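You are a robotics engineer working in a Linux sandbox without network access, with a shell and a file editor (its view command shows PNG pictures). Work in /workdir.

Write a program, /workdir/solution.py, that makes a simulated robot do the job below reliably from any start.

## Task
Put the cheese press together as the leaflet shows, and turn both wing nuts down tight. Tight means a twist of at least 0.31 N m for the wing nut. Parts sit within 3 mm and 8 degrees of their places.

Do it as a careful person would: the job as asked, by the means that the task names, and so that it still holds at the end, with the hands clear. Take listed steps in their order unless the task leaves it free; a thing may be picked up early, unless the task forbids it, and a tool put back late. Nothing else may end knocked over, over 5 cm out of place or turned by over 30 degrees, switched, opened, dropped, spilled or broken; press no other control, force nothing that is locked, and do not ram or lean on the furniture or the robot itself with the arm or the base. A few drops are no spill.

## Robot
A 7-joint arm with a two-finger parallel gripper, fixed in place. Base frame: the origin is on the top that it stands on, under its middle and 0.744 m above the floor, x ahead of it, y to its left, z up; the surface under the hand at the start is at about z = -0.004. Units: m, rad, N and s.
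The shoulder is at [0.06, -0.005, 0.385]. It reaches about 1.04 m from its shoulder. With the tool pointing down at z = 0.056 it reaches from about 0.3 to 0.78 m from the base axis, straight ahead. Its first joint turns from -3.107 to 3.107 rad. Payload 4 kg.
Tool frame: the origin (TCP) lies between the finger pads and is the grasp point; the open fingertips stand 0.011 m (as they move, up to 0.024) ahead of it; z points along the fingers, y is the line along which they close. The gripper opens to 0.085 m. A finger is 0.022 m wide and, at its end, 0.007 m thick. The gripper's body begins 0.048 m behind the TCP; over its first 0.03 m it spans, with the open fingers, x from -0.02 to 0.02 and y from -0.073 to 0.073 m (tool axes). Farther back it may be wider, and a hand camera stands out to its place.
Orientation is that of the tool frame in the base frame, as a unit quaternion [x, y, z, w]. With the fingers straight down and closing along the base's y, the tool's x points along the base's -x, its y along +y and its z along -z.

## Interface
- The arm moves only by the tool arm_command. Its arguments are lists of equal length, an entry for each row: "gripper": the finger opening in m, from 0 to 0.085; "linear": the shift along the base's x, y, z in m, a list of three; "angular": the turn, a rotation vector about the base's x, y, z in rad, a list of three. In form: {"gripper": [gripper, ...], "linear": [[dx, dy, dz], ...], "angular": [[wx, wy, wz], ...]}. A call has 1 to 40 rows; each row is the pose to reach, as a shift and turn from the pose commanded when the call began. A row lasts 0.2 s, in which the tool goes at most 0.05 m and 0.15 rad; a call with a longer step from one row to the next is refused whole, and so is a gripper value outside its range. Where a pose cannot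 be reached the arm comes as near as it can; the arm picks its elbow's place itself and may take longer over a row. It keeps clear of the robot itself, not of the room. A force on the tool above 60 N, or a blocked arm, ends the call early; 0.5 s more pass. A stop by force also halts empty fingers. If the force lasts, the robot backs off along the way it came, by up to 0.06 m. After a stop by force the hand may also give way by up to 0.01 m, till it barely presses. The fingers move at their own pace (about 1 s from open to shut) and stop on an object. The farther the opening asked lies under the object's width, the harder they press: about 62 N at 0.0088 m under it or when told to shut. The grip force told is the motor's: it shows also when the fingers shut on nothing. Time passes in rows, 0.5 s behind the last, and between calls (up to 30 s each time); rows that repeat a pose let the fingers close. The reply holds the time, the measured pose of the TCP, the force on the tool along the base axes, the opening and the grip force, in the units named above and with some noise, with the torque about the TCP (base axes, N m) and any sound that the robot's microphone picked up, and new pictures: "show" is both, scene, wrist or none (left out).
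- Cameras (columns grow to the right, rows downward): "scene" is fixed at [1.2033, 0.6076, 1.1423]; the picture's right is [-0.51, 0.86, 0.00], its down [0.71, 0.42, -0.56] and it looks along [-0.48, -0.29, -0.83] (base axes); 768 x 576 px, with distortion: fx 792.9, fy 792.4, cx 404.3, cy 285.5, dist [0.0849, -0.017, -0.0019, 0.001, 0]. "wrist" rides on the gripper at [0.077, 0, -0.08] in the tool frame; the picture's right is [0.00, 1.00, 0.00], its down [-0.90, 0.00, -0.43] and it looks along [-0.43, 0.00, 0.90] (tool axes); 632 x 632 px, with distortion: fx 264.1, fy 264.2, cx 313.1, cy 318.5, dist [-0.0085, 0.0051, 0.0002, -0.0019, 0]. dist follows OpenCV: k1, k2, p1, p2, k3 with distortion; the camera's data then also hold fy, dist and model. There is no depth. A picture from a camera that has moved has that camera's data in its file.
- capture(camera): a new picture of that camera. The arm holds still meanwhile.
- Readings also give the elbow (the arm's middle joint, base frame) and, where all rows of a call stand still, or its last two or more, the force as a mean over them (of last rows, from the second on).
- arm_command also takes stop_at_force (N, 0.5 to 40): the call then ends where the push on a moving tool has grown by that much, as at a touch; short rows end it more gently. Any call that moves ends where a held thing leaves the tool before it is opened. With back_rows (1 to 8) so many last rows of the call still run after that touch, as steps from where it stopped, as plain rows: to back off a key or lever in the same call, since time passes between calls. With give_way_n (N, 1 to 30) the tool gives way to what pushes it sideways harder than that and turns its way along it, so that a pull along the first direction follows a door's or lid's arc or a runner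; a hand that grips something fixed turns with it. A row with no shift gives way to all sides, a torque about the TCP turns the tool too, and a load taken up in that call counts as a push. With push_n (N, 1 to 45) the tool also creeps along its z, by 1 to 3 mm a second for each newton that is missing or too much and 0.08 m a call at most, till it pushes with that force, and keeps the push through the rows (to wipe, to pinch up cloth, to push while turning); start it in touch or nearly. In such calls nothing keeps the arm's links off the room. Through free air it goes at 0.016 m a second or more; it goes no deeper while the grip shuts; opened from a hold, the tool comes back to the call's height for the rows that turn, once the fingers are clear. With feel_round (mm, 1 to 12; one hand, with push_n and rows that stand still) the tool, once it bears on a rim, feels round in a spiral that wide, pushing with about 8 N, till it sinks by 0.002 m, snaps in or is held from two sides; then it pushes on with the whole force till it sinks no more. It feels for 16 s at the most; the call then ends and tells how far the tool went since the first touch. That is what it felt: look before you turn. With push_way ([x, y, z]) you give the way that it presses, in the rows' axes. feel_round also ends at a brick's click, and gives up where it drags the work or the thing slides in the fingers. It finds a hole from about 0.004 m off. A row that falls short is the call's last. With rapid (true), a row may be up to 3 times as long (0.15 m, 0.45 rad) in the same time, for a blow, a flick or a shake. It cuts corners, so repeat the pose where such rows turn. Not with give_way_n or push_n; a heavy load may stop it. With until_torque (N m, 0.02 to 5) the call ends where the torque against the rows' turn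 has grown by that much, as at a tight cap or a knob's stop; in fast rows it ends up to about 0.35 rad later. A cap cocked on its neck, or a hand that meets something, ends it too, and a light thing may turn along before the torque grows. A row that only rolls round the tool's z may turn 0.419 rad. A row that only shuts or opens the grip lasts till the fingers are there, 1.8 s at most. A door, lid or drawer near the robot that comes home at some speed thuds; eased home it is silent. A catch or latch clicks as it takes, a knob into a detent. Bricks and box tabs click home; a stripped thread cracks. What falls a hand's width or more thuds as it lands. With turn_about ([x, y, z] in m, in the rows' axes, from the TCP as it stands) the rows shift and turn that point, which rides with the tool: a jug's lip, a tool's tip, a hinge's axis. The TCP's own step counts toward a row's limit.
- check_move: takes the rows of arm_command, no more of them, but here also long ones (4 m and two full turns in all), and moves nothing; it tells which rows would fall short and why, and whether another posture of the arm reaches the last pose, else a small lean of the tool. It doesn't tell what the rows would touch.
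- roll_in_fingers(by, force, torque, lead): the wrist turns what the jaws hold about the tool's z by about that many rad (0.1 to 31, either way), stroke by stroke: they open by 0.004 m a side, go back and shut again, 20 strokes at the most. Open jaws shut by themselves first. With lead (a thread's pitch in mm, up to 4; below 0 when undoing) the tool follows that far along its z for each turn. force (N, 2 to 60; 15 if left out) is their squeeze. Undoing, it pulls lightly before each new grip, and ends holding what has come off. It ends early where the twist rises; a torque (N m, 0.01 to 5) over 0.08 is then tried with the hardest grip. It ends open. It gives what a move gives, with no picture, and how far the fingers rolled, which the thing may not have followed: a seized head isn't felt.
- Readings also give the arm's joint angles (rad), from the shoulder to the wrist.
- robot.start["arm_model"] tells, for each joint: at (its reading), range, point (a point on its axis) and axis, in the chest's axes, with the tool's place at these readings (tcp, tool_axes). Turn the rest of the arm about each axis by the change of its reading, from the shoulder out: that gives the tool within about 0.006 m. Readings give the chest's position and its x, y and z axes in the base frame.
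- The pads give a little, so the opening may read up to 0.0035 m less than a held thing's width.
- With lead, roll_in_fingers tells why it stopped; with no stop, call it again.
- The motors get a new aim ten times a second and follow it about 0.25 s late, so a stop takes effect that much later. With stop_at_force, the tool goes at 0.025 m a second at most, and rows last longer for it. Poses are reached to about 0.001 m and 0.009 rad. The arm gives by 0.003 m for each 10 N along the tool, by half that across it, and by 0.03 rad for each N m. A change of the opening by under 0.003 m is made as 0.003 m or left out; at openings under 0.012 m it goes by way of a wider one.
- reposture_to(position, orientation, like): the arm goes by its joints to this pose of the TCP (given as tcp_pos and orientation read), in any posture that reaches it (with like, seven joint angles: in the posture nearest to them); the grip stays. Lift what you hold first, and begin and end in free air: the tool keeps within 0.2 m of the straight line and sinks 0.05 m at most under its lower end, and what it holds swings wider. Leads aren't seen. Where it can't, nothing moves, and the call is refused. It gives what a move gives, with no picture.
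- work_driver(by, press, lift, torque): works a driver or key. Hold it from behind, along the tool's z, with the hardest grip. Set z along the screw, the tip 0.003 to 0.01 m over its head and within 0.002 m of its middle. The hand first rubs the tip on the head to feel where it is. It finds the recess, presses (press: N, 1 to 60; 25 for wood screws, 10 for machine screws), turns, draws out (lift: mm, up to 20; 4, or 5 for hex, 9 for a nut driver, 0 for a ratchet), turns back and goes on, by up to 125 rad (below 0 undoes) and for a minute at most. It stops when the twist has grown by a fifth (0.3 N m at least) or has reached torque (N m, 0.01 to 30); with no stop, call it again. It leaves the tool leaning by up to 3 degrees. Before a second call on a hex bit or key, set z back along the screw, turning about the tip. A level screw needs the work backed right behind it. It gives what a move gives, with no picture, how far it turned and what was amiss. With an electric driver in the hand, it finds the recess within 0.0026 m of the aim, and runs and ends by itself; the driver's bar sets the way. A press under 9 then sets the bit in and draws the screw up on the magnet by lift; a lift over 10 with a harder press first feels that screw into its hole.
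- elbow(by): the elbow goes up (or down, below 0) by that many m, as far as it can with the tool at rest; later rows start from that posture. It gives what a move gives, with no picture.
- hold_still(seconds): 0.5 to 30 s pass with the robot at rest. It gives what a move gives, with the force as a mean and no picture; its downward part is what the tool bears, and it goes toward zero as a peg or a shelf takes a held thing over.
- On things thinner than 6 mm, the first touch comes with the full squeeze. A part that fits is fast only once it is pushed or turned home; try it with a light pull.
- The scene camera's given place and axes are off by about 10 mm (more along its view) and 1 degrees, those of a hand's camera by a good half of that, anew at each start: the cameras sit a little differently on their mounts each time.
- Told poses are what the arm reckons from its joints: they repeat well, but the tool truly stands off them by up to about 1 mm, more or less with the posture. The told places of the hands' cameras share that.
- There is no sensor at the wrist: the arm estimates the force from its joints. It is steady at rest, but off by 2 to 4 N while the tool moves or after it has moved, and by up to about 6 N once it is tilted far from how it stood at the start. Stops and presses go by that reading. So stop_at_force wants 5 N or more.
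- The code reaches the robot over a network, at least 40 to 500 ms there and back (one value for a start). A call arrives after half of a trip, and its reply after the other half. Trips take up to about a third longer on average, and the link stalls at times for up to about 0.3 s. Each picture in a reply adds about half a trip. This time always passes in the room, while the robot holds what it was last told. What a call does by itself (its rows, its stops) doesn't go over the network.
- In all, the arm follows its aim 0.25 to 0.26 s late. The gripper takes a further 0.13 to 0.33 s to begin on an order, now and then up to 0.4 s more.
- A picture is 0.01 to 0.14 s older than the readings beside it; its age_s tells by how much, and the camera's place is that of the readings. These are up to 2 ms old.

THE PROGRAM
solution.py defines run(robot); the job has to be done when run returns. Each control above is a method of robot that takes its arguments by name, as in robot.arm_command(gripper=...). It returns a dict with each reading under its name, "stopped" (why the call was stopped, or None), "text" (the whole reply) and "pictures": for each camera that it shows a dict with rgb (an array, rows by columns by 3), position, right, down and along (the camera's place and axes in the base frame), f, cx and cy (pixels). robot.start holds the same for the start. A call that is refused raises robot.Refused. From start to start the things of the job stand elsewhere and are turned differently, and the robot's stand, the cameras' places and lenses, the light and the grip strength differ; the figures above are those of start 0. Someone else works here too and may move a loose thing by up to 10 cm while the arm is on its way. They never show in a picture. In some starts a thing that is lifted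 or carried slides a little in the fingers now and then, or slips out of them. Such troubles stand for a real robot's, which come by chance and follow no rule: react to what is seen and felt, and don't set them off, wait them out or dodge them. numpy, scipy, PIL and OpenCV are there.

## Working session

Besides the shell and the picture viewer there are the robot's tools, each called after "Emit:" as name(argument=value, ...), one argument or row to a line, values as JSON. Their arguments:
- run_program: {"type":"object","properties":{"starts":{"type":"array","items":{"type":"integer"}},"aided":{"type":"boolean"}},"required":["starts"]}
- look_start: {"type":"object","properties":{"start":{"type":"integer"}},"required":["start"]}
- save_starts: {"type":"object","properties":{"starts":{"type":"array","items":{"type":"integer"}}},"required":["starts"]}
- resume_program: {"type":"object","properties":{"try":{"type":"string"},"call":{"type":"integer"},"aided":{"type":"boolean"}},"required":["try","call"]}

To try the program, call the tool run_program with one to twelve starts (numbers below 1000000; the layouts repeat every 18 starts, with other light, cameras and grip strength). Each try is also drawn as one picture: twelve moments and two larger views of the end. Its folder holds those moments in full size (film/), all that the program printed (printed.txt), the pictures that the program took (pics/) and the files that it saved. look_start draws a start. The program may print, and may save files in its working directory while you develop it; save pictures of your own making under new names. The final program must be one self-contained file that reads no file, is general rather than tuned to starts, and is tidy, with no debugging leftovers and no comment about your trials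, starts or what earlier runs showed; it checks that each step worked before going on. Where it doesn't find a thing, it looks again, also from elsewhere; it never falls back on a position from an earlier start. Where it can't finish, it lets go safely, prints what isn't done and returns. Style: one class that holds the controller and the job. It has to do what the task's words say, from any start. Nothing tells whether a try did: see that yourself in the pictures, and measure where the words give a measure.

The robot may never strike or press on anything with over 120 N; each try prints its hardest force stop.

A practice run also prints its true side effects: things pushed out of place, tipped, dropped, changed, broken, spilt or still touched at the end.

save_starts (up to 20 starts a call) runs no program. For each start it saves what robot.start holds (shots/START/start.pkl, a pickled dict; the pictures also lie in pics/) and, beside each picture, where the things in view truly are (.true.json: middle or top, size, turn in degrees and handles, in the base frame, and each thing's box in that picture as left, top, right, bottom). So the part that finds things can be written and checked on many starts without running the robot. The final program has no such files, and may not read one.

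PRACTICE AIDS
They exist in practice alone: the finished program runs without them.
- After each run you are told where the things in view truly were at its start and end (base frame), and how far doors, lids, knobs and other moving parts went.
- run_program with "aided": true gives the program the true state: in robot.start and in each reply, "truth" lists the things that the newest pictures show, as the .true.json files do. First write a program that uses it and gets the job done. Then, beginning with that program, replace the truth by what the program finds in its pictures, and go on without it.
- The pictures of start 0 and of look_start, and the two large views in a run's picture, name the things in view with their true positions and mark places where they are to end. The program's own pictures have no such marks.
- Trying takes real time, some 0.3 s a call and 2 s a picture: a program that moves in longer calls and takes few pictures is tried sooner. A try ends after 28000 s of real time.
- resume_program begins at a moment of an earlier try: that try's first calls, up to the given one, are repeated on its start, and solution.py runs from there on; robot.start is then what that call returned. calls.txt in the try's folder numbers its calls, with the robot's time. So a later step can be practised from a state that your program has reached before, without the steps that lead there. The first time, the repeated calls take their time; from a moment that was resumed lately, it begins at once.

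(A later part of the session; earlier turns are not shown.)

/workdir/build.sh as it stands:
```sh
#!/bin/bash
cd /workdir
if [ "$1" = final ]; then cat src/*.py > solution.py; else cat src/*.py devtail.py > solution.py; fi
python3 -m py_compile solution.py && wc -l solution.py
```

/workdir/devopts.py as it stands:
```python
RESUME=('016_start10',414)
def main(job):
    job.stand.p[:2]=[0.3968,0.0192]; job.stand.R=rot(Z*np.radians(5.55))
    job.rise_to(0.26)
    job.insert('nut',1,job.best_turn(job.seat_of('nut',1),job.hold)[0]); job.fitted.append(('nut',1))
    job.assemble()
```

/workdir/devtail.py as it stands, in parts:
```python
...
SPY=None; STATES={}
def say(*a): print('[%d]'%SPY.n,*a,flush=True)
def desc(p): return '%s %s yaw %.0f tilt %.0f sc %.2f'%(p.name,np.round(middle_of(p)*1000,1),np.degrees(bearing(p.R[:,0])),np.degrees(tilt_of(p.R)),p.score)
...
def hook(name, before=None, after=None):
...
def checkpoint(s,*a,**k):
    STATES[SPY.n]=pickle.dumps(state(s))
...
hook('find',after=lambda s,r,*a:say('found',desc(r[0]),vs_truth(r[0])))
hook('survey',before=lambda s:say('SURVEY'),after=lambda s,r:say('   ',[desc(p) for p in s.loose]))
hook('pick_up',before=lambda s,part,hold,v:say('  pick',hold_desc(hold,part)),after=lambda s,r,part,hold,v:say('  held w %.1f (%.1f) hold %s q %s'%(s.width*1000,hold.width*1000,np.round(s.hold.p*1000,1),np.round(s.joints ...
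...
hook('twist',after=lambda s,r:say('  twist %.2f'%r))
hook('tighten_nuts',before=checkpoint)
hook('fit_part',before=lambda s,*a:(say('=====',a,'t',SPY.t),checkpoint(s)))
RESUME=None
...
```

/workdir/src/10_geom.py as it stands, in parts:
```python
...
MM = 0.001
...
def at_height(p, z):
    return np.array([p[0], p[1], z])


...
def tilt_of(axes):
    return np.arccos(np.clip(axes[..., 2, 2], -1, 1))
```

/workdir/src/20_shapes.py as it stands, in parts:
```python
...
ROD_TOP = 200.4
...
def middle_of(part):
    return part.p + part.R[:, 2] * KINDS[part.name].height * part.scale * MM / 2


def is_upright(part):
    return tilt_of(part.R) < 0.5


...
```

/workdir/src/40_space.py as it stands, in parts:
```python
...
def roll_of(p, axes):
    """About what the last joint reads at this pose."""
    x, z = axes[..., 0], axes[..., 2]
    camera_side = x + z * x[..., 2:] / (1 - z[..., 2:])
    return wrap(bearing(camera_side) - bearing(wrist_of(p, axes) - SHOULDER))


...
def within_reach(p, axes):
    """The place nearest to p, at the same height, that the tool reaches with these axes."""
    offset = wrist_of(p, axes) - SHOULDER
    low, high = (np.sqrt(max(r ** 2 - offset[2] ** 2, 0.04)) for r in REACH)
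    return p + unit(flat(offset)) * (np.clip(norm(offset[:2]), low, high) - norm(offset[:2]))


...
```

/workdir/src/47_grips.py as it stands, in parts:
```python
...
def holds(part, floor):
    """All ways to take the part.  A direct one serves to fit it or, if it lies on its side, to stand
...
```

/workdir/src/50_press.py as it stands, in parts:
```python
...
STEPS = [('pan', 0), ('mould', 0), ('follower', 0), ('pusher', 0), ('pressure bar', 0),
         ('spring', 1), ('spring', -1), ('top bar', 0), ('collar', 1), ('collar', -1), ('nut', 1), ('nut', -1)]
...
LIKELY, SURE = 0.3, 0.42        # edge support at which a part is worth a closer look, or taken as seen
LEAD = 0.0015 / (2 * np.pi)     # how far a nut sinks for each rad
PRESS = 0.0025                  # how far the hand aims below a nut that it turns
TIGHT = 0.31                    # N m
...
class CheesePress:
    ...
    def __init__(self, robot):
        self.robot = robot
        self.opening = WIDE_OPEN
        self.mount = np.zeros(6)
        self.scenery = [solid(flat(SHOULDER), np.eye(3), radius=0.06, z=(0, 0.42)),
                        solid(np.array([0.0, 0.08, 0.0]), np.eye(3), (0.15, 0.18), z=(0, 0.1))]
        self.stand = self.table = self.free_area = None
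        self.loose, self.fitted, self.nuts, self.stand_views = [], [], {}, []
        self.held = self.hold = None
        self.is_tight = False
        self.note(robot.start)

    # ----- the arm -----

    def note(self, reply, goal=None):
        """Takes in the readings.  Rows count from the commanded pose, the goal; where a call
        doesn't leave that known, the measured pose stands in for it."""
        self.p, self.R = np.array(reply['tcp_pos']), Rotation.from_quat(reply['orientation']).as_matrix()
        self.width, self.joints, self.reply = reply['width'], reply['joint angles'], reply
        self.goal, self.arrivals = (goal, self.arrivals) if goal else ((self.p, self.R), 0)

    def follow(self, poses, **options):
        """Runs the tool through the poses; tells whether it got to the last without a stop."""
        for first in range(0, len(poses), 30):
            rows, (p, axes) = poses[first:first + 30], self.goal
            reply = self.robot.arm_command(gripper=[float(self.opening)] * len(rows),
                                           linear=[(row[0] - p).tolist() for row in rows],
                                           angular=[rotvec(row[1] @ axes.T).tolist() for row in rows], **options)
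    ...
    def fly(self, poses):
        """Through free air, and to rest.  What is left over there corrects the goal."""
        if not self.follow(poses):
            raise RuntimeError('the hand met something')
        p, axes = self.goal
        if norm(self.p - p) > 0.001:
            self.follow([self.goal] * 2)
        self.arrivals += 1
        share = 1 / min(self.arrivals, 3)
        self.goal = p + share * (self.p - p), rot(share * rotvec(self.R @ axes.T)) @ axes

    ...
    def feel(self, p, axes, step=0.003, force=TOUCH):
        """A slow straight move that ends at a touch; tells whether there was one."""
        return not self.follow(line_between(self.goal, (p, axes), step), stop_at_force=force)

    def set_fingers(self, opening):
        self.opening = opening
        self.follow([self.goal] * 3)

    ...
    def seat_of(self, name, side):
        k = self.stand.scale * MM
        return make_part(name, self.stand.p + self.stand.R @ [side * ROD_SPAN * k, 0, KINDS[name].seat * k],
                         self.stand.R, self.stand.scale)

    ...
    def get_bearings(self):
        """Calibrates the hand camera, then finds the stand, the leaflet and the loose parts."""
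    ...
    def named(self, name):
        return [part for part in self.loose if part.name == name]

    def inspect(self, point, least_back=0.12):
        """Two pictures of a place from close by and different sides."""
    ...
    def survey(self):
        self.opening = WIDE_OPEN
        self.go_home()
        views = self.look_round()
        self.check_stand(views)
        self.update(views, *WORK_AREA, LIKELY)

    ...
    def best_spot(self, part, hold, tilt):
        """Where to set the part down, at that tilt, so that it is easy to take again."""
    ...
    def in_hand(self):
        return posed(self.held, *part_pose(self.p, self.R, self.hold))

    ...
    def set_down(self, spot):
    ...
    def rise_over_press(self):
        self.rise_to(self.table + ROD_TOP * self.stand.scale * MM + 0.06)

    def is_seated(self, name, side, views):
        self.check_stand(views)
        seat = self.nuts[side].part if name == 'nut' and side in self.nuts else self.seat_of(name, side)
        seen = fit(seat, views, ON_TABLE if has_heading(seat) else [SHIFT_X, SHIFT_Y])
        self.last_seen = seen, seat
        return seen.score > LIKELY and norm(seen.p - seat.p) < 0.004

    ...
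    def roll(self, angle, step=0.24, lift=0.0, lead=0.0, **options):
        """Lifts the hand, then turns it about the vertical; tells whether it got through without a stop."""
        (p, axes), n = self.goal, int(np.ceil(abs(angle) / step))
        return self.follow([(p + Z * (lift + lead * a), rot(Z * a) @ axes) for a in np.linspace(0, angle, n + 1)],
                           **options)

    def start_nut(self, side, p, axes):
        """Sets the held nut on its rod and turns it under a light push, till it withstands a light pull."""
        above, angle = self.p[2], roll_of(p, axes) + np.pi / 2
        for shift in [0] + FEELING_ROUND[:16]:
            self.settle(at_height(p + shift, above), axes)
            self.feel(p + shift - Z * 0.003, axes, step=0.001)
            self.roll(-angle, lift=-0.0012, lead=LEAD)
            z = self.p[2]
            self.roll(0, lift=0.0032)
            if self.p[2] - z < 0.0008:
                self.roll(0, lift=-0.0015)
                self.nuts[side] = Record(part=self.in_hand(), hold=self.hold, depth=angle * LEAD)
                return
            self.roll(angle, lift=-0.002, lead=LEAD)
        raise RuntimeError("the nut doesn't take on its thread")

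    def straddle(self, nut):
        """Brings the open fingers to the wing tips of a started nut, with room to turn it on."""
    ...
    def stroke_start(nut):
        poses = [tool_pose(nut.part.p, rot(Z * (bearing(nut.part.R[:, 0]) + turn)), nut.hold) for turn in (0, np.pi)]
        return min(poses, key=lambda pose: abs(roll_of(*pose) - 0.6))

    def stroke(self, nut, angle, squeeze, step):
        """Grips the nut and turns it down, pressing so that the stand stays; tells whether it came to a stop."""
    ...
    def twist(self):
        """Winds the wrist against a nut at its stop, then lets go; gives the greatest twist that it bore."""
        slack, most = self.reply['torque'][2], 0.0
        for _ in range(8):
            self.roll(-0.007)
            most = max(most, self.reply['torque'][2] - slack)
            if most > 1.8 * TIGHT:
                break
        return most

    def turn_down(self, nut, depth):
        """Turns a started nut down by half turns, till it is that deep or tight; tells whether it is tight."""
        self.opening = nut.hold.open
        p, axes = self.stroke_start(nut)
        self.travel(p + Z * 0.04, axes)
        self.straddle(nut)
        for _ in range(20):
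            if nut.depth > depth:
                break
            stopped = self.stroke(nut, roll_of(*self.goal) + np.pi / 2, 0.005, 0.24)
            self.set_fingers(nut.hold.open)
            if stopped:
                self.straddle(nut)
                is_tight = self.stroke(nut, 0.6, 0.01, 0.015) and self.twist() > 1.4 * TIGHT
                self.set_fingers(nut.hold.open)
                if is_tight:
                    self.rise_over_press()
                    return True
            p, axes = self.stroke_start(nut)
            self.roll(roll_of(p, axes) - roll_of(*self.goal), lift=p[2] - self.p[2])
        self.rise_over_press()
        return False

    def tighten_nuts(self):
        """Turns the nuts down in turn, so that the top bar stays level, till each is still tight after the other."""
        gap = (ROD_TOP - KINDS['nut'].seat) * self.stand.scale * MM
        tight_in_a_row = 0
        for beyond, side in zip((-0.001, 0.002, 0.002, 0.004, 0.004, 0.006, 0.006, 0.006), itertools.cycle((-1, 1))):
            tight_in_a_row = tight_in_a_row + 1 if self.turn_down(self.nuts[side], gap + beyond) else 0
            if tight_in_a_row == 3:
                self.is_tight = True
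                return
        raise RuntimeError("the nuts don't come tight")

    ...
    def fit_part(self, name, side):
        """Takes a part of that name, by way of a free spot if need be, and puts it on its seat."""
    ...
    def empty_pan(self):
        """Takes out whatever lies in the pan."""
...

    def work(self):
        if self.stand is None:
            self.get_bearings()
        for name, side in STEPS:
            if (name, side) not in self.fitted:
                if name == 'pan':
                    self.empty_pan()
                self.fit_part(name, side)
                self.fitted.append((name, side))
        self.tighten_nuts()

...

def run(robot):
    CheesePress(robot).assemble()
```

View /workdir/start0/pics/000_scene.png

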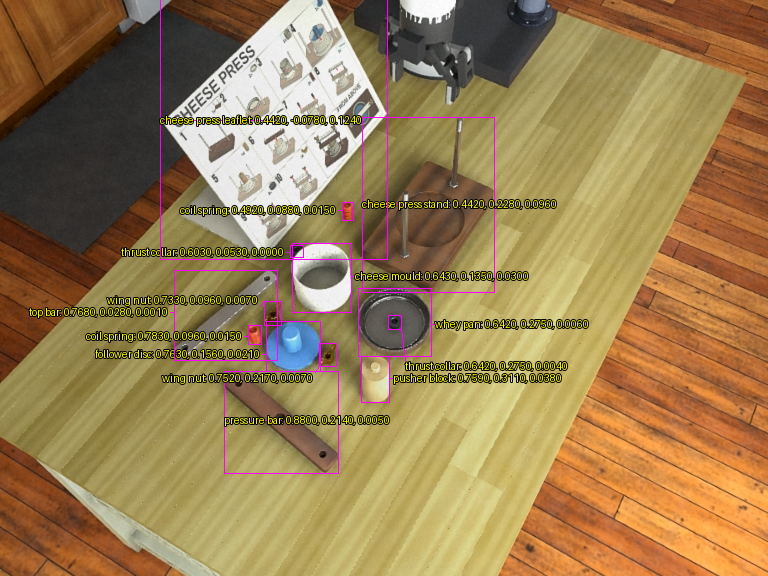

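```bash
cd /workdir && ls runs; cat runs/023_start10/printed.txt | cut -c1-220; tail -60 runs/023_start10/dev_calls.txt | cut -c1-220
```

```text
002_start0
003_start0
004_start8
005_start10
006_start10
007_start10
009_start7
010_start0
010_start11
010_start17
010_start2
010_start4
010_start8
011_start10
012_start10
013_start10
014_start10
015_start10
016_start10
017_start10
018_start10
019_start10
020_start10
021_start10
022_start10
023_start10
[417]   aim [486.8  27.5 219.5] stand [397.7  18.7] 5.57 deg sc 0.64 q [-0.46  0.58 -0.78  1.78  0.5   0.98  2.18]
[420]   aim [486.9  27.4 219.5] stand [397.8  18.7] 5.53 deg sc 0.67 q [-0.44  0.62 -0.76  1.81  0.52  0.93  2.16]
[428]   seated True sc 0.59 [-0.2 -0.1  0. ] (err [ 0.1  0.  -0.5] yaw -177 tilt 0)
[428] ===== ('nut', -1) t 791.4
[432] found nut [698.5 -87.7   9.7] yaw 6 tilt 0 sc 0.56 (err [ 0.5 -0.7  0.7] yaw 5 tilt 0)
[432]   pick direct True lean 0 skew 0 yaw -84 p [ 0.   0.  26.8]
[441]   held w 43.6 (43.9) hold [ 0. -0. 27.] q [-0.01  1.2   0.32  1.01 -0.36  0.98 -1.14]
[444]   aim [307.8  10.3 219.2] stand [397.1  18.8] 5.44 deg sc 0.52 q [-0.66  0.17 -0.77  2.31  0.18  0.72  2.47]
[448]   aim [307.6  10.3 219.2] stand [396.9  18.7] 5.42 deg sc 0.53 q [-0.6   0.23 -0.74  2.35  0.26  0.63  2.38]
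[456]   seated True sc 0.60 [-0. -1.  0.] (err [-0.3  0.6  0.3] yaw 2 tilt 0)
[461]   straddle nut [307.   11.3 208.3] yaw 1 tilt 0 sc 0.58 (err [-0.   0.3  0.3] yaw 2 tilt 0)
[490]   straddle nut [486.5  27.4 206.5] yaw 4 tilt 0 sc 0.58 (err [ 0.5 -0.6 -0.5] yaw -177 tilt 0)
[528]   stroke True depth 8.23 w 0.0432 24.9 q [ 0.13  0.52  0.11  1.86 -0.09  0.76 -0.31]
[533]   straddle nut [485.2  28.1 199.3] yaw 85 tilt 0 sc 0.53 (err [-0.8  0.1 -0.7] yaw -95 tilt 0)
[535]   stroke True depth 8.27 w 0.0436 63.8 q [ 0.13  0.52  0.09  1.86 -0.07  0.77 -0.26]
[539]   twist 0.74
[545]   straddle nut [307.2  10.9 203.8] yaw 3 tilt 0 sc 0.60 (err [ 0.2 -0.1  0.8] yaw 4 tilt 0)
[555]   stroke True depth 7.55 w 0.044 28.5 q [ 0.17  0.21  0.15  2.4  -0.06  0.53 -0.62]
[559]   straddle nut [307.2  10.7 201.8] yaw 60 tilt 0 sc 0.56 (err [ 0.2 -0.3  0.8] yaw -120 tilt 0)
[561]   stroke True depth 7.56 w 0.044 75.0 q [ 0.16  0.21  0.14  2.39 -0.05  0.56 -0.56]
[565]   twist 0.77
[572]   straddle nut [486.   27.6 199.2] yaw 75 tilt 0 sc 0.58 (err [-0.  -0.4 -0.8] yaw -106 tilt 0)
[574]   stroke True depth 8.28 w 0.0436 30.5 q [ 0.12  0.52  0.08  1.86 -0.07  0.76 -0.3 ]
[578]   straddle nut [485.3  28.  199.2] yaw 85 tilt 0 sc 0.56 (err [-0.7  0.  -0.8] yaw -96 tilt 0)
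[580]   stroke True depth 8.33 w 0.0436 62.2 q [ 0.11  0.52  0.07  1.86 -0.05  0.77 -0.28]
[584]   twist 0.79
[586] end t 1145.2 real 602
522 arm_command 15 {} t 1027.6 [0.4867, 0.0276, 0.2139] F [0.1, 0.6, 1.0] T [0.02, -0.06, -0.05] w 0.0544 0.0 q [-0.23  0.57 -0.43  1.84  0.32  0.81  1.28]  
523 arm_command 3 {} t 1029.5 [0.4865, 0.0275, 0.214] F [-0.45, 0.56, 0.74] T [0.0, -0.04, -0.05] w 0.0436 30.2 q [-0.23  0.57 -0.43  1.84  0.32  0.81  1.28]  
524 arm_command 15 {'until_torque': 0.4} t 1033.1 [0.4861, 0.0281, 0.2125] F [-2.4, 2.7, 4.7] T [-0.03, -0.22, 0.06] w 0.0436 29.6 q [ 0.36  0.54  0.44  1.88 -0.32  0.78 -1.26]  
525 arm_command 3 {} t 1035.2 [0.486, 0.0281, 0.2124] F [0.57, 1.48, 0.51] T [-0.14, 0.01, 0.01] w 0.0544 0.1 q [ 0.36  0.54  0.44  1.88 -0.32  0.78 -1.26]  
526 arm_command 15 {} t 1038.8 [0.4864, 0.0274, 0.2138] F [0.7, 1.6, 2.6] T [-0.11, 0.0, -0.15] w 0.0544 0.1 q [-0.23  0.57 -0.43  1.84  0.32  0.8   1.28]  
527 arm_command 3 {} t 1040.7 [0.4865, 0.0275, 0.2136] F [0.77, 1.66, 1.57] T [-0.04, 0.02, -0.09] w 0.0436 29.9 q [-0.23  0.57 -0.43  1.84  0.32  0.8   1.28]  
528 arm_command 15 {'until_torque': 0.4} t 1044.0 [0.4875, 0.0272, 0.2127] F [0.8, -0.4, 2.0] T [0.03, -0.12, -0.23] w 0.0432 24.9 q [ 0.13  0.52  0.11  1.86 -0.09  0.76 -0.31] stopped in row 12: the torque grew by the a
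529 arm_command 3 {} t 1045.7 [0.487, 0.0282, 0.2129] F [0.76, 0.09, 0.71] T [-0.06, -0.04, -0.09] w 0.054 0.1 q [ 0.13  0.52  0.11  1.86 -0.09  0.76 -0.31]  
531 arm_command 4 {} t 1047.4 [0.4846, 0.029, 0.2131] F [0.7, 2.8, 2.4] T [-0.29, 0.03, -0.03] w 0.054 0.1 q [ 0.09  0.52  0.04  1.86 -0.03  0.76 -0.12]  
532 arm_command 2 {} t 1048.5 [0.4846, 0.029, 0.2131] F [0.61, 2.74, 2.46] T [-0.3, 0.01, -0.04] w 0.054 0.1 q [ 0.09  0.52  0.04  1.86 -0.03  0.76 -0.12]  
533 arm_command 1 {'stop_at_force': 7} t 1049.3 [0.4853, 0.0279, 0.2149] F [-0.9, 1.8, 2.0] T [-0.12, -0.16, -0.06] w 0.054 0.1 q [ 0.09  0.52  0.04  1.86 -0.03  0.77 -0.11]  
534 arm_command 3 {} t 1051.4 [0.4853, 0.0278, 0.2151] F [-0.54, 1.58, 2.34] T [-0.2, -0.06, -0.03] w 0.0436 63.5 q [ 0.09  0.52  0.04  1.86 -0.03  0.77 -0.11]  
535 arm_command 30 {'until_torque': 0.4} t 1055.3 [0.4853, 0.028, 0.215] F [0.8, 2.3, 0.7] T [-0.26, 0.06, 0.01] w 0.0436 63.8 q [ 0.13  0.52  0.09  1.86 -0.07  0.77 -0.26] stopped in row 17: the torque grew by the amoun
536 arm_command 2 {} t 1056.3 [0.4853, 0.028, 0.215] F [0.6, 2.3, 0.5] T [-0.25, 0.05, 0.19] w 0.0436 63.4 q [ 0.13  0.52  0.09  1.86 -0.07  0.77 -0.26]  
537 arm_command 2 {} t 1057.5 [0.4853, 0.028, 0.215] F [0.6, 2.0, 0.5] T [-0.25, 0.05, 0.46] w 0.0436 63.6 q [ 0.13  0.52  0.09  1.86 -0.07  0.77 -0.26]  
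538 arm_command 2 {} t 1058.5 [0.4853, 0.028, 0.215] F [0.6, 2.0, 0.4] T [-0.26, 0.05, 0.48] w 0.0436 63.6 q [ 0.13  0.52  0.09  1.86 -0.07  0.77 -0.26]  
539 arm_command 2 {} t 1059.5 [0.4853, 0.028, 0.215] F [0.6, 1.6, 0.5] T [-0.26, 0.05, 0.75] w 0.0436 63.3 q [ 0.13  0.52  0.09  1.86 -0.07  0.77 -0.27]  
540 arm_command 3 {} t 1061.2 [0.4853, 0.028, 0.215] F [-0.17, 0.88, 0.95] T [0.02, -0.11, -0.05] w 0.0544 0.0 q [ 0.13  0.52  0.1   1.86 -0.08  0.77 -0.29]  
541 arm_command 2 {} t 1062.2 [0.485, 0.0281, 0.2586] F [1.0, 0.2, 1.2] T [0.0, 0.11, -0.1] w 0.0544 0.0 q [ 0.14  0.44  0.11  1.81 -0.06  0.9  -0.3 ]  
542 arm_command 22 {} t 1067.3 [0.3075, 0.0111, 0.2593] F [0.91, 1.52, 0.89] T [0.06, -0.04, -0.19] w 0.0544 0.1 q [-0.23  0.1  -0.3   2.32  0.06  0.72  1.51]  
544 arm_command 2 {} t 1068.7 [0.3075, 0.011, 0.2593] F [-0.3, -0.6, 1.6] T [0.28, -0.15, -0.16] w 0.0544 0.2 q [-0.24  0.1  -0.3   2.32  0.04  0.72  1.54]  
545 arm_command 8 {'stop_at_force': 7} t 1071.0 [0.3064, 0.0107, 0.2195] F [0.9, 2.6, 3.2] T [-0.14, 0.02, -0.11] w 0.0544 0.0 q [-0.21  0.21 -0.28  2.39  0.1   0.55  1.47]  
546 arm_command 3 {} t 1072.8 [0.3069, 0.0108, 0.2197] F [-0.25, 1.96, 1.54] T [-0.08, -0.24, -0.12] w 0.044 29.2 q [-0.2   0.22 -0.28  2.39  0.11  0.55  1.46]  
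547 arm_command 15 {'until_torque': 0.4} t 1078.2 [0.3068, 0.0108, 0.2188] F [-1.4, 2.8, 11.8] T [-0.3, -0.14, 0.02] w 0.044 29.9 q [ 0.39  0.2   0.42  2.41 -0.17  0.55 -1.36]  
548 arm_command 3 {} t 1080.3 [0.3068, 0.0108, 0.2188] F [0.8, 3.46, 3.54] T [-0.36, 0.07, -0.02] w 0.0536 0.1 q [ 0.39  0.2   0.42  2.41 -0.17  0.55 -1.36]  
549 arm_command 15 {} t 1083.9 [0.3069, 0.0109, 0.2163] F [-1.4, 1.7, 1.5] T [-0.22, -0.44, -0.11] w 0.0536 0.1 q [-0.33  0.24 -0.44  2.39  0.2   0.54  1.36]  
550 arm_command 3 {} t 1085.8 [0.307, 0.0109, 0.2166] F [-1.16, 1.73, 2.15] T [-0.25, -0.42, -0.14] w 0.044 29.6 q [-0.33  0.24 -0.44  2.39  0.19  0.54  1.36]  
551 arm_command 15 {'until_torque': 0.4} t 1090.2 [0.3069, 0.011, 0.2156] F [-2.4, 1.8, 10.6] T [-0.3, -0.34, 0.0] w 0.044 30.0 q [ 0.31  0.21  0.32  2.41 -0.13  0.54 -1.41]  
552 arm_command 3 {} t 1092.5 [0.3069, 0.011, 0.2156] F [-0.78, 2.43, 1.65] T [-0.35, -0.14, -0.07] w 0.0536 0.0 q [ 0.31  0.21  0.32  2.41 -0.13  0.54 -1.4 ]  
553 arm_command 15 {} t 1096.2 [0.3076, 0.0106, 0.2147] F [-0.9, 2.6, 0.1] T [-0.23, -0.37, -0.02] w 0.0536 0.1 q [-0.3   0.24 -0.4   2.39  0.19  0.53  1.37]  
554 arm_command 3 {} t 1098.0 [0.307, 0.0108, 0.2155] F [-1.93, 2.08, 0.82] T [-0.3, -0.45, -0.03] w 0.044 30.3 q [-0.3   0.24 -0.4   2.39  0.19  0.53  1.37]  
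555 arm_command 15 {'until_torque': 0.4} t 1101.2 [0.3072, 0.0108, 0.2147] F [0.1, 0.6, 2.9] T [0.17, -0.01, 0.03] w 0.044 28.5 q [ 0.17  0.21  0.15  2.4  -0.06  0.53 -0.62] stopped in row 12: the torque grew by the amou
556 arm_command 3 {} t 1103.1 [0.3072, 0.0108, 0.2147] F [0.16, 0.69, 2.92] T [0.15, 0.0, 0.04] w 0.0544 0.1 q [ 0.17  0.21  0.15  2.4  -0.06  0.53 -0.62]  
558 arm_command 3 {} t 1104.6 [0.3072, 0.0108, 0.2146] F [0.5, 1.6, 0.6] T [-0.21, 0.05, -0.02] w 0.0544 0.1 q [ 0.15  0.21  0.12  2.4  -0.04  0.53 -0.51]  
559 arm_command 1 {'stop_at_force': 7} t 1105.4 [0.3073, 0.0108, 0.2183] F [0.3, 0.4, 1.6] T [0.02, -0.06, -0.07] w 0.0544 0.0 q [ 0.14  0.21  0.12  2.39 -0.05  0.56 -0.5 ]  
560 arm_command 3 {} t 1107.4 [0.3073, 0.0109, 0.2184] F [0.0, 1.16, 1.3] T [-0.08, -0.15, -0.09] w 0.044 74.3 q [ 0.14  0.21  0.12  2.39 -0.05  0.56 -0.5 ]  
561 arm_command 30 {'until_torque': 0.4} t 1109.7 [0.3073, 0.0109, 0.2183] F [-1.7, 1.0, 0.8] T [-0.19, -0.31, -0.02] w 0.044 75.0 q [ 0.16  0.21  0.14  2.39 -0.05  0.56 -0.56] stopped in row 9: the torque grew by the am
562 arm_command 2 {} t 1110.8 [0.3073, 0.0109, 0.2183] F [-1.7, 1.1, 0.4] T [-0.21, -0.32, 0.15] w 0.044 74.5 q [ 0.16  0.21  0.14  2.39 -0.05  0.56 -0.56]  
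563 arm_command 2 {} t 1111.8 [0.3073, 0.0109, 0.2183] F [-1.6, 0.7, 0.3] T [-0.2, -0.32, 0.43] w 0.044 75.3 q [ 0.16  0.21  0.14  2.39 -0.05  0.56 -0.56]  
564 arm_command 2 {} t 1112.9 [0.3073, 0.0109, 0.2183] F [-1.6, 0.8, 0.4] T [-0.17, -0.31, 0.47] w 0.044 75.0 q [ 0.16  0.21  0.14  2.39 -0.05  0.56 -0.56]  
565 arm_command 2 {} t 1113.9 [0.3073, 0.0109, 0.2183] F [-1.6, 0.3, 0.3] T [-0.19, -0.32, 0.75] w 0.044 75.6 q [ 0.16  0.21  0.14  2.39 -0.05  0.56 -0.56]  
566 arm_command 3 {} t 1115.6 [0.3073, 0.0109, 0.2183] F [-0.6, 2.31, 0.93] T [-0.41, 0.01, -0.15] w 0.054 0.1 q [ 0.16  0.21  0.14  2.39 -0.06  0.56 -0.59]  
567 arm_command 2 {} t 1116.7 [0.3065, 0.0104, 0.2584] F [-0.5, 0.1, 0.3] T [0.23, -0.22, -0.22] w 0.0544 0.1 q [ 0.18  0.1   0.15  2.32 -0.02  0.74 -0.63]  
568 arm_command 10 {} t 1119.3 [0.4868, 0.0283, 0.2557] F [-1.0, 0.3, 2.2] T [0.03, -0.33, -0.07] w 0.0544 0.0 q [ 0.12  0.45  0.08  1.8  -0.04  0.9  -0.29]  
569 arm_command 2 {} t 1120.3 [0.4867, 0.0283, 0.2559] F [-0.96, 0.29, 2.12] T [0.05, -0.32, -0.09] w 0.0544 0.2 q [ 0.12  0.45  0.08  1.8  -0.04  0.9  -0.29]  
571 arm_command 2 {} t 1121.7 [0.4863, 0.0281, 0.2555] F [-0.8, 1.4, 3.0] T [-0.08, -0.31, -0.08] w 0.0544 0.1 q [ 0.11  0.45  0.07  1.81 -0.05  0.88 -0.28]  
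572 arm_command 9 {'stop_at_force': 7} t 1124.2 [0.4861, 0.0283, 0.2148] F [0.2, 1.7, 3.7] T [-0.15, -0.18, 0.07] w 0.054 0.1 q [ 0.1   0.52  0.07  1.86 -0.06  0.77 -0.27]  
573 arm_command 3 {} t 1126.0 [0.4861, 0.028, 0.2149] F [-0.63, 0.72, 3.76] T [0.04, -0.39, 0.1] w 0.044 29.1 q [ 0.11  0.51  0.07  1.86 -0.05  0.76 -0.28]  
574 arm_command 7 {'until_torque': 0.4} t 1127.2 [0.4869, 0.0275, 0.2148] F [-3.1, 2.7, 1.9] T [0.08, -0.42, -0.16] w 0.0436 30.5 q [ 0.12  0.52  0.08  1.86 -0.07  0.76 -0.3 ] stopped in row 3: the torque grew by the amo
575 arm_command 3 {} t 1128.9 [0.4869, 0.0276, 0.2148] F [-1.54, 1.38, 3.77] T [-0.01, -0.3, 0.0] w 0.054 0.1 q [ 0.12  0.51  0.09  1.87 -0.06  0.75 -0.32]  
577 arm_command 4 {} t 1130.6 [0.4855, 0.028, 0.2151] F [-0.5, -0.7, 1.7] T [0.22, -0.11, -0.09] w 0.054 0.0 q [ 0.09  0.51  0.03  1.86 -0.01  0.76 -0.15]  
578 arm_command 1 {'stop_at_force': 7} t 1131.4 [0.4856, 0.028, 0.2151] F [-1.5, -0.3, 1.1] T [0.12, -0.32, -0.11] w 0.054 0.1 q [ 0.08  0.52  0.02  1.86 -0.02  0.77 -0.14]  
579 arm_command 3 {} t 1133.7 [0.4856, 0.0278, 0.2152] F [-1.65, -1.14, 1.04] T [0.2, -0.33, -0.08] w 0.0436 61.8 q [ 0.08  0.52  0.03  1.86 -0.02  0.77 -0.14]  
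580 arm_command 30 {'until_torque': 0.4} t 1138.2 [0.4855, 0.0279, 0.2151] F [1.7, 0.1, 1.5] T [0.22, 0.06, -0.13] w 0.0436 62.2 q [ 0.11  0.52  0.07  1.86 -0.05  0.77 -0.28] stopped in row 15: the torque grew by the amo
581 arm_command 2 {} t 1139.2 [0.4855, 0.0279, 0.2151] F [1.0, 0.5, 1.2] T [0.12, -0.05, 0.09] w 0.0436 62.0 q [ 0.11  0.52  0.07  1.86 -0.05  0.77 -0.28]  
582 arm_command 2 {} t 1140.3 [0.4855, 0.0279, 0.2151] F [1.0, 0.2, 1.2] T [0.22, -0.02, 0.32] w 0.0436 62.1 q [ 0.11  0.52  0.08  1.86 -0.05  0.77 -0.28]  
583 arm_command 2 {} t 1141.4 [0.4855, 0.0279, 0.2151] F [1.0, 0.4, 1.1] T [0.19, -0.02, 0.37] w 0.0436 62.3 q [ 0.11  0.52  0.08  1.86 -0.05  0.77 -0.28]  
584 arm_command 2 {} t 1142.5 [0.4855, 0.0279, 0.2151] F [1.0, 0.0, 1.1] T [0.21, -0.01, 0.66] w 0.0436 61.7 q [ 0.12  0.52  0.08  1.86 -0.05  0.77 -0.29]  
585 arm_command 3 {} t 1144.2 [0.4856, 0.0279, 0.2151] F [-0.46, 2.38, 0.56] T [-0.2, -0.28, -0.18] w 0.0544 0.0 q [ 0.12  0.52  0.08  1.86 -0.06  0.77 -0.31]  
586 arm_command 2 {} t 1145.2 [0.4852, 0.0279, 0.2587] F [-0.5, 1.7, -1.2] T [-0.19, -0.21, -0.26] w 0.0544 0.0 q [ 0.13  0.44  0.09  1.81 -0.05  0.89 -0.32]  
```

```bash
cd /workdir && python3 - <<'EOF'
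import re
f='src/50_press.py'; s=open(f).read()
def rep(a,b):
    global s
    assert s.count(a)==1,(s.count(a),a)
    s=s.replace(a,b)
rep("self.follow([self.goal] * 3)","self.follow([self.goal] * 2)")
rep("self.nuts[side] = Record(part=self.in_hand(), hold=self.hold, depth=angle * LEAD)",
    "self.nuts[side] = Record(part=self.in_hand(), hold=self.hold, depth=angle * LEAD, is_down=False)")
rep('''        """Winds the wrist against a nut at its stop, then lets go; gives the greatest twist that it bore."""
''','''        """Winds the wrist against a nut at its stop; gives the greatest twist that the nut bore."""
        self.roll(0, lift=-PRESS)
''')
a=s.index("        for _ in range(20):\n            if nut.depth > depth:"); b=s.index("    def tighten_nuts")
s=s[:a]+'''        is_tight = False
        for _ in range(20):
            if not nut.is_down:
                nut.is_down = self.stroke(nut, roll_of(*self.goal) + np.pi / 2, 0.005, 0.24)
                self.set_fingers(nut.hold.open)
                if nut.is_down:
                    self.straddle(nut)
            if nut.is_down:
                is_tight = nut.is_down = self.stroke(nut, 0.6, 0.01, 0.015) and self.twist() > 1.4 * TIGHT
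                self.set_fingers(nut.hold.open)
            if is_tight or nut.depth > depth:
                break
            p, axes = self.stroke_start(nut)
            self.roll(roll_of(p, axes) - roll_of(*self.goal), lift=p[2] - self.goal[0][2])
        self.rise_over_press()
        return is_tight

'''+s[b:]
a=s.index("    def work(self):"); b=s.index("def run(robot)")
s=s[:a]+'''    def to_do(self):
        return [step for step in STEPS if step not in self.fitted]

    def work(self):
        if self.free_area is None:
            self.get_bearings()
        for name, side in self.to_do():
            if name == 'pan':
                self.empty_pan()
            self.fit_part(name, side)
            self.fitted.append((name, side))
        self.tighten_nuts()

    def get_clear(self):
        """Draws the hand back and up, and puts aside what it holds."""
        if not self.held:
            self.set_fingers(max(self.opening, self.hold.open) if self.hold else self.opening)
        top = self.table + ROD_TOP * self.stand.scale * MM + 0.03
        if self.held:
            top += self.p[2] - self.in_hand().p[2]
        if self.p[2] < top and self.feel(within_reach(at_height(self.p, top), self.R), self.R, 0.005, 12):
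            self.held = None
            raise RuntimeError('the hand is caught')
        if self.held:
            part = self.in_hand()
            self.set_down(self.best_spot(part, self.hold, 0 if is_upright(part) else tilt_of(self.held.R)))

    def recover(self):
        """Clears the hand and sees afresh how things lie; the part in work may have come to its seat."""
        self.get_clear()
        self.survey()
        for name, side in self.to_do()[:1]:
            seat = self.seat_of(name, side)
            lying_about = sum(part.score > SURE for part in self.named(name))
            if lying_about < sum(step[0] == name for step in self.to_do()):
                if self.is_seated(name, side, self.inspect(middle_of(seat))):
                    self.fitted.append((name, side))

    def assemble(self):
        for attempt in range(10):
            try:
                if attempt and self.free_area is not None:
                    self.recover()
                self.work()
                return
            except (RuntimeError, self.robot.Refused) as trouble:
                print(f'Trouble: {trouble}')
        print('Not done:', self.to_do())


'''+s[b:]
open(f,'w').write(s)
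EOF
echo 'def main(job): job.assemble()' > devopts.py
python3 - <<'EOF'
f='/workdir/devtail.py'; s=open(f).read()
s=s.replace("hook('tighten_nuts',before=checkpoint)","hook('tighten_nuts',before=checkpoint)\nhook('recover',before=lambda s:(say('RECOVER t',SPY.t),checkpoint(s)))")
s=s.replace("hook('survey',before=lambda s:say('SURVEY'),after=lambda s,r:say('   ',[desc(p) for p in s.loose]))","hook('survey',after=lambda s,r:say('SURVEY',[(p.name[:3],round(p.score,2)) for p in s.loose]))")
open(f,'w').write(s)
EOF
./build.sh
```

```text
1511 solution.py
```

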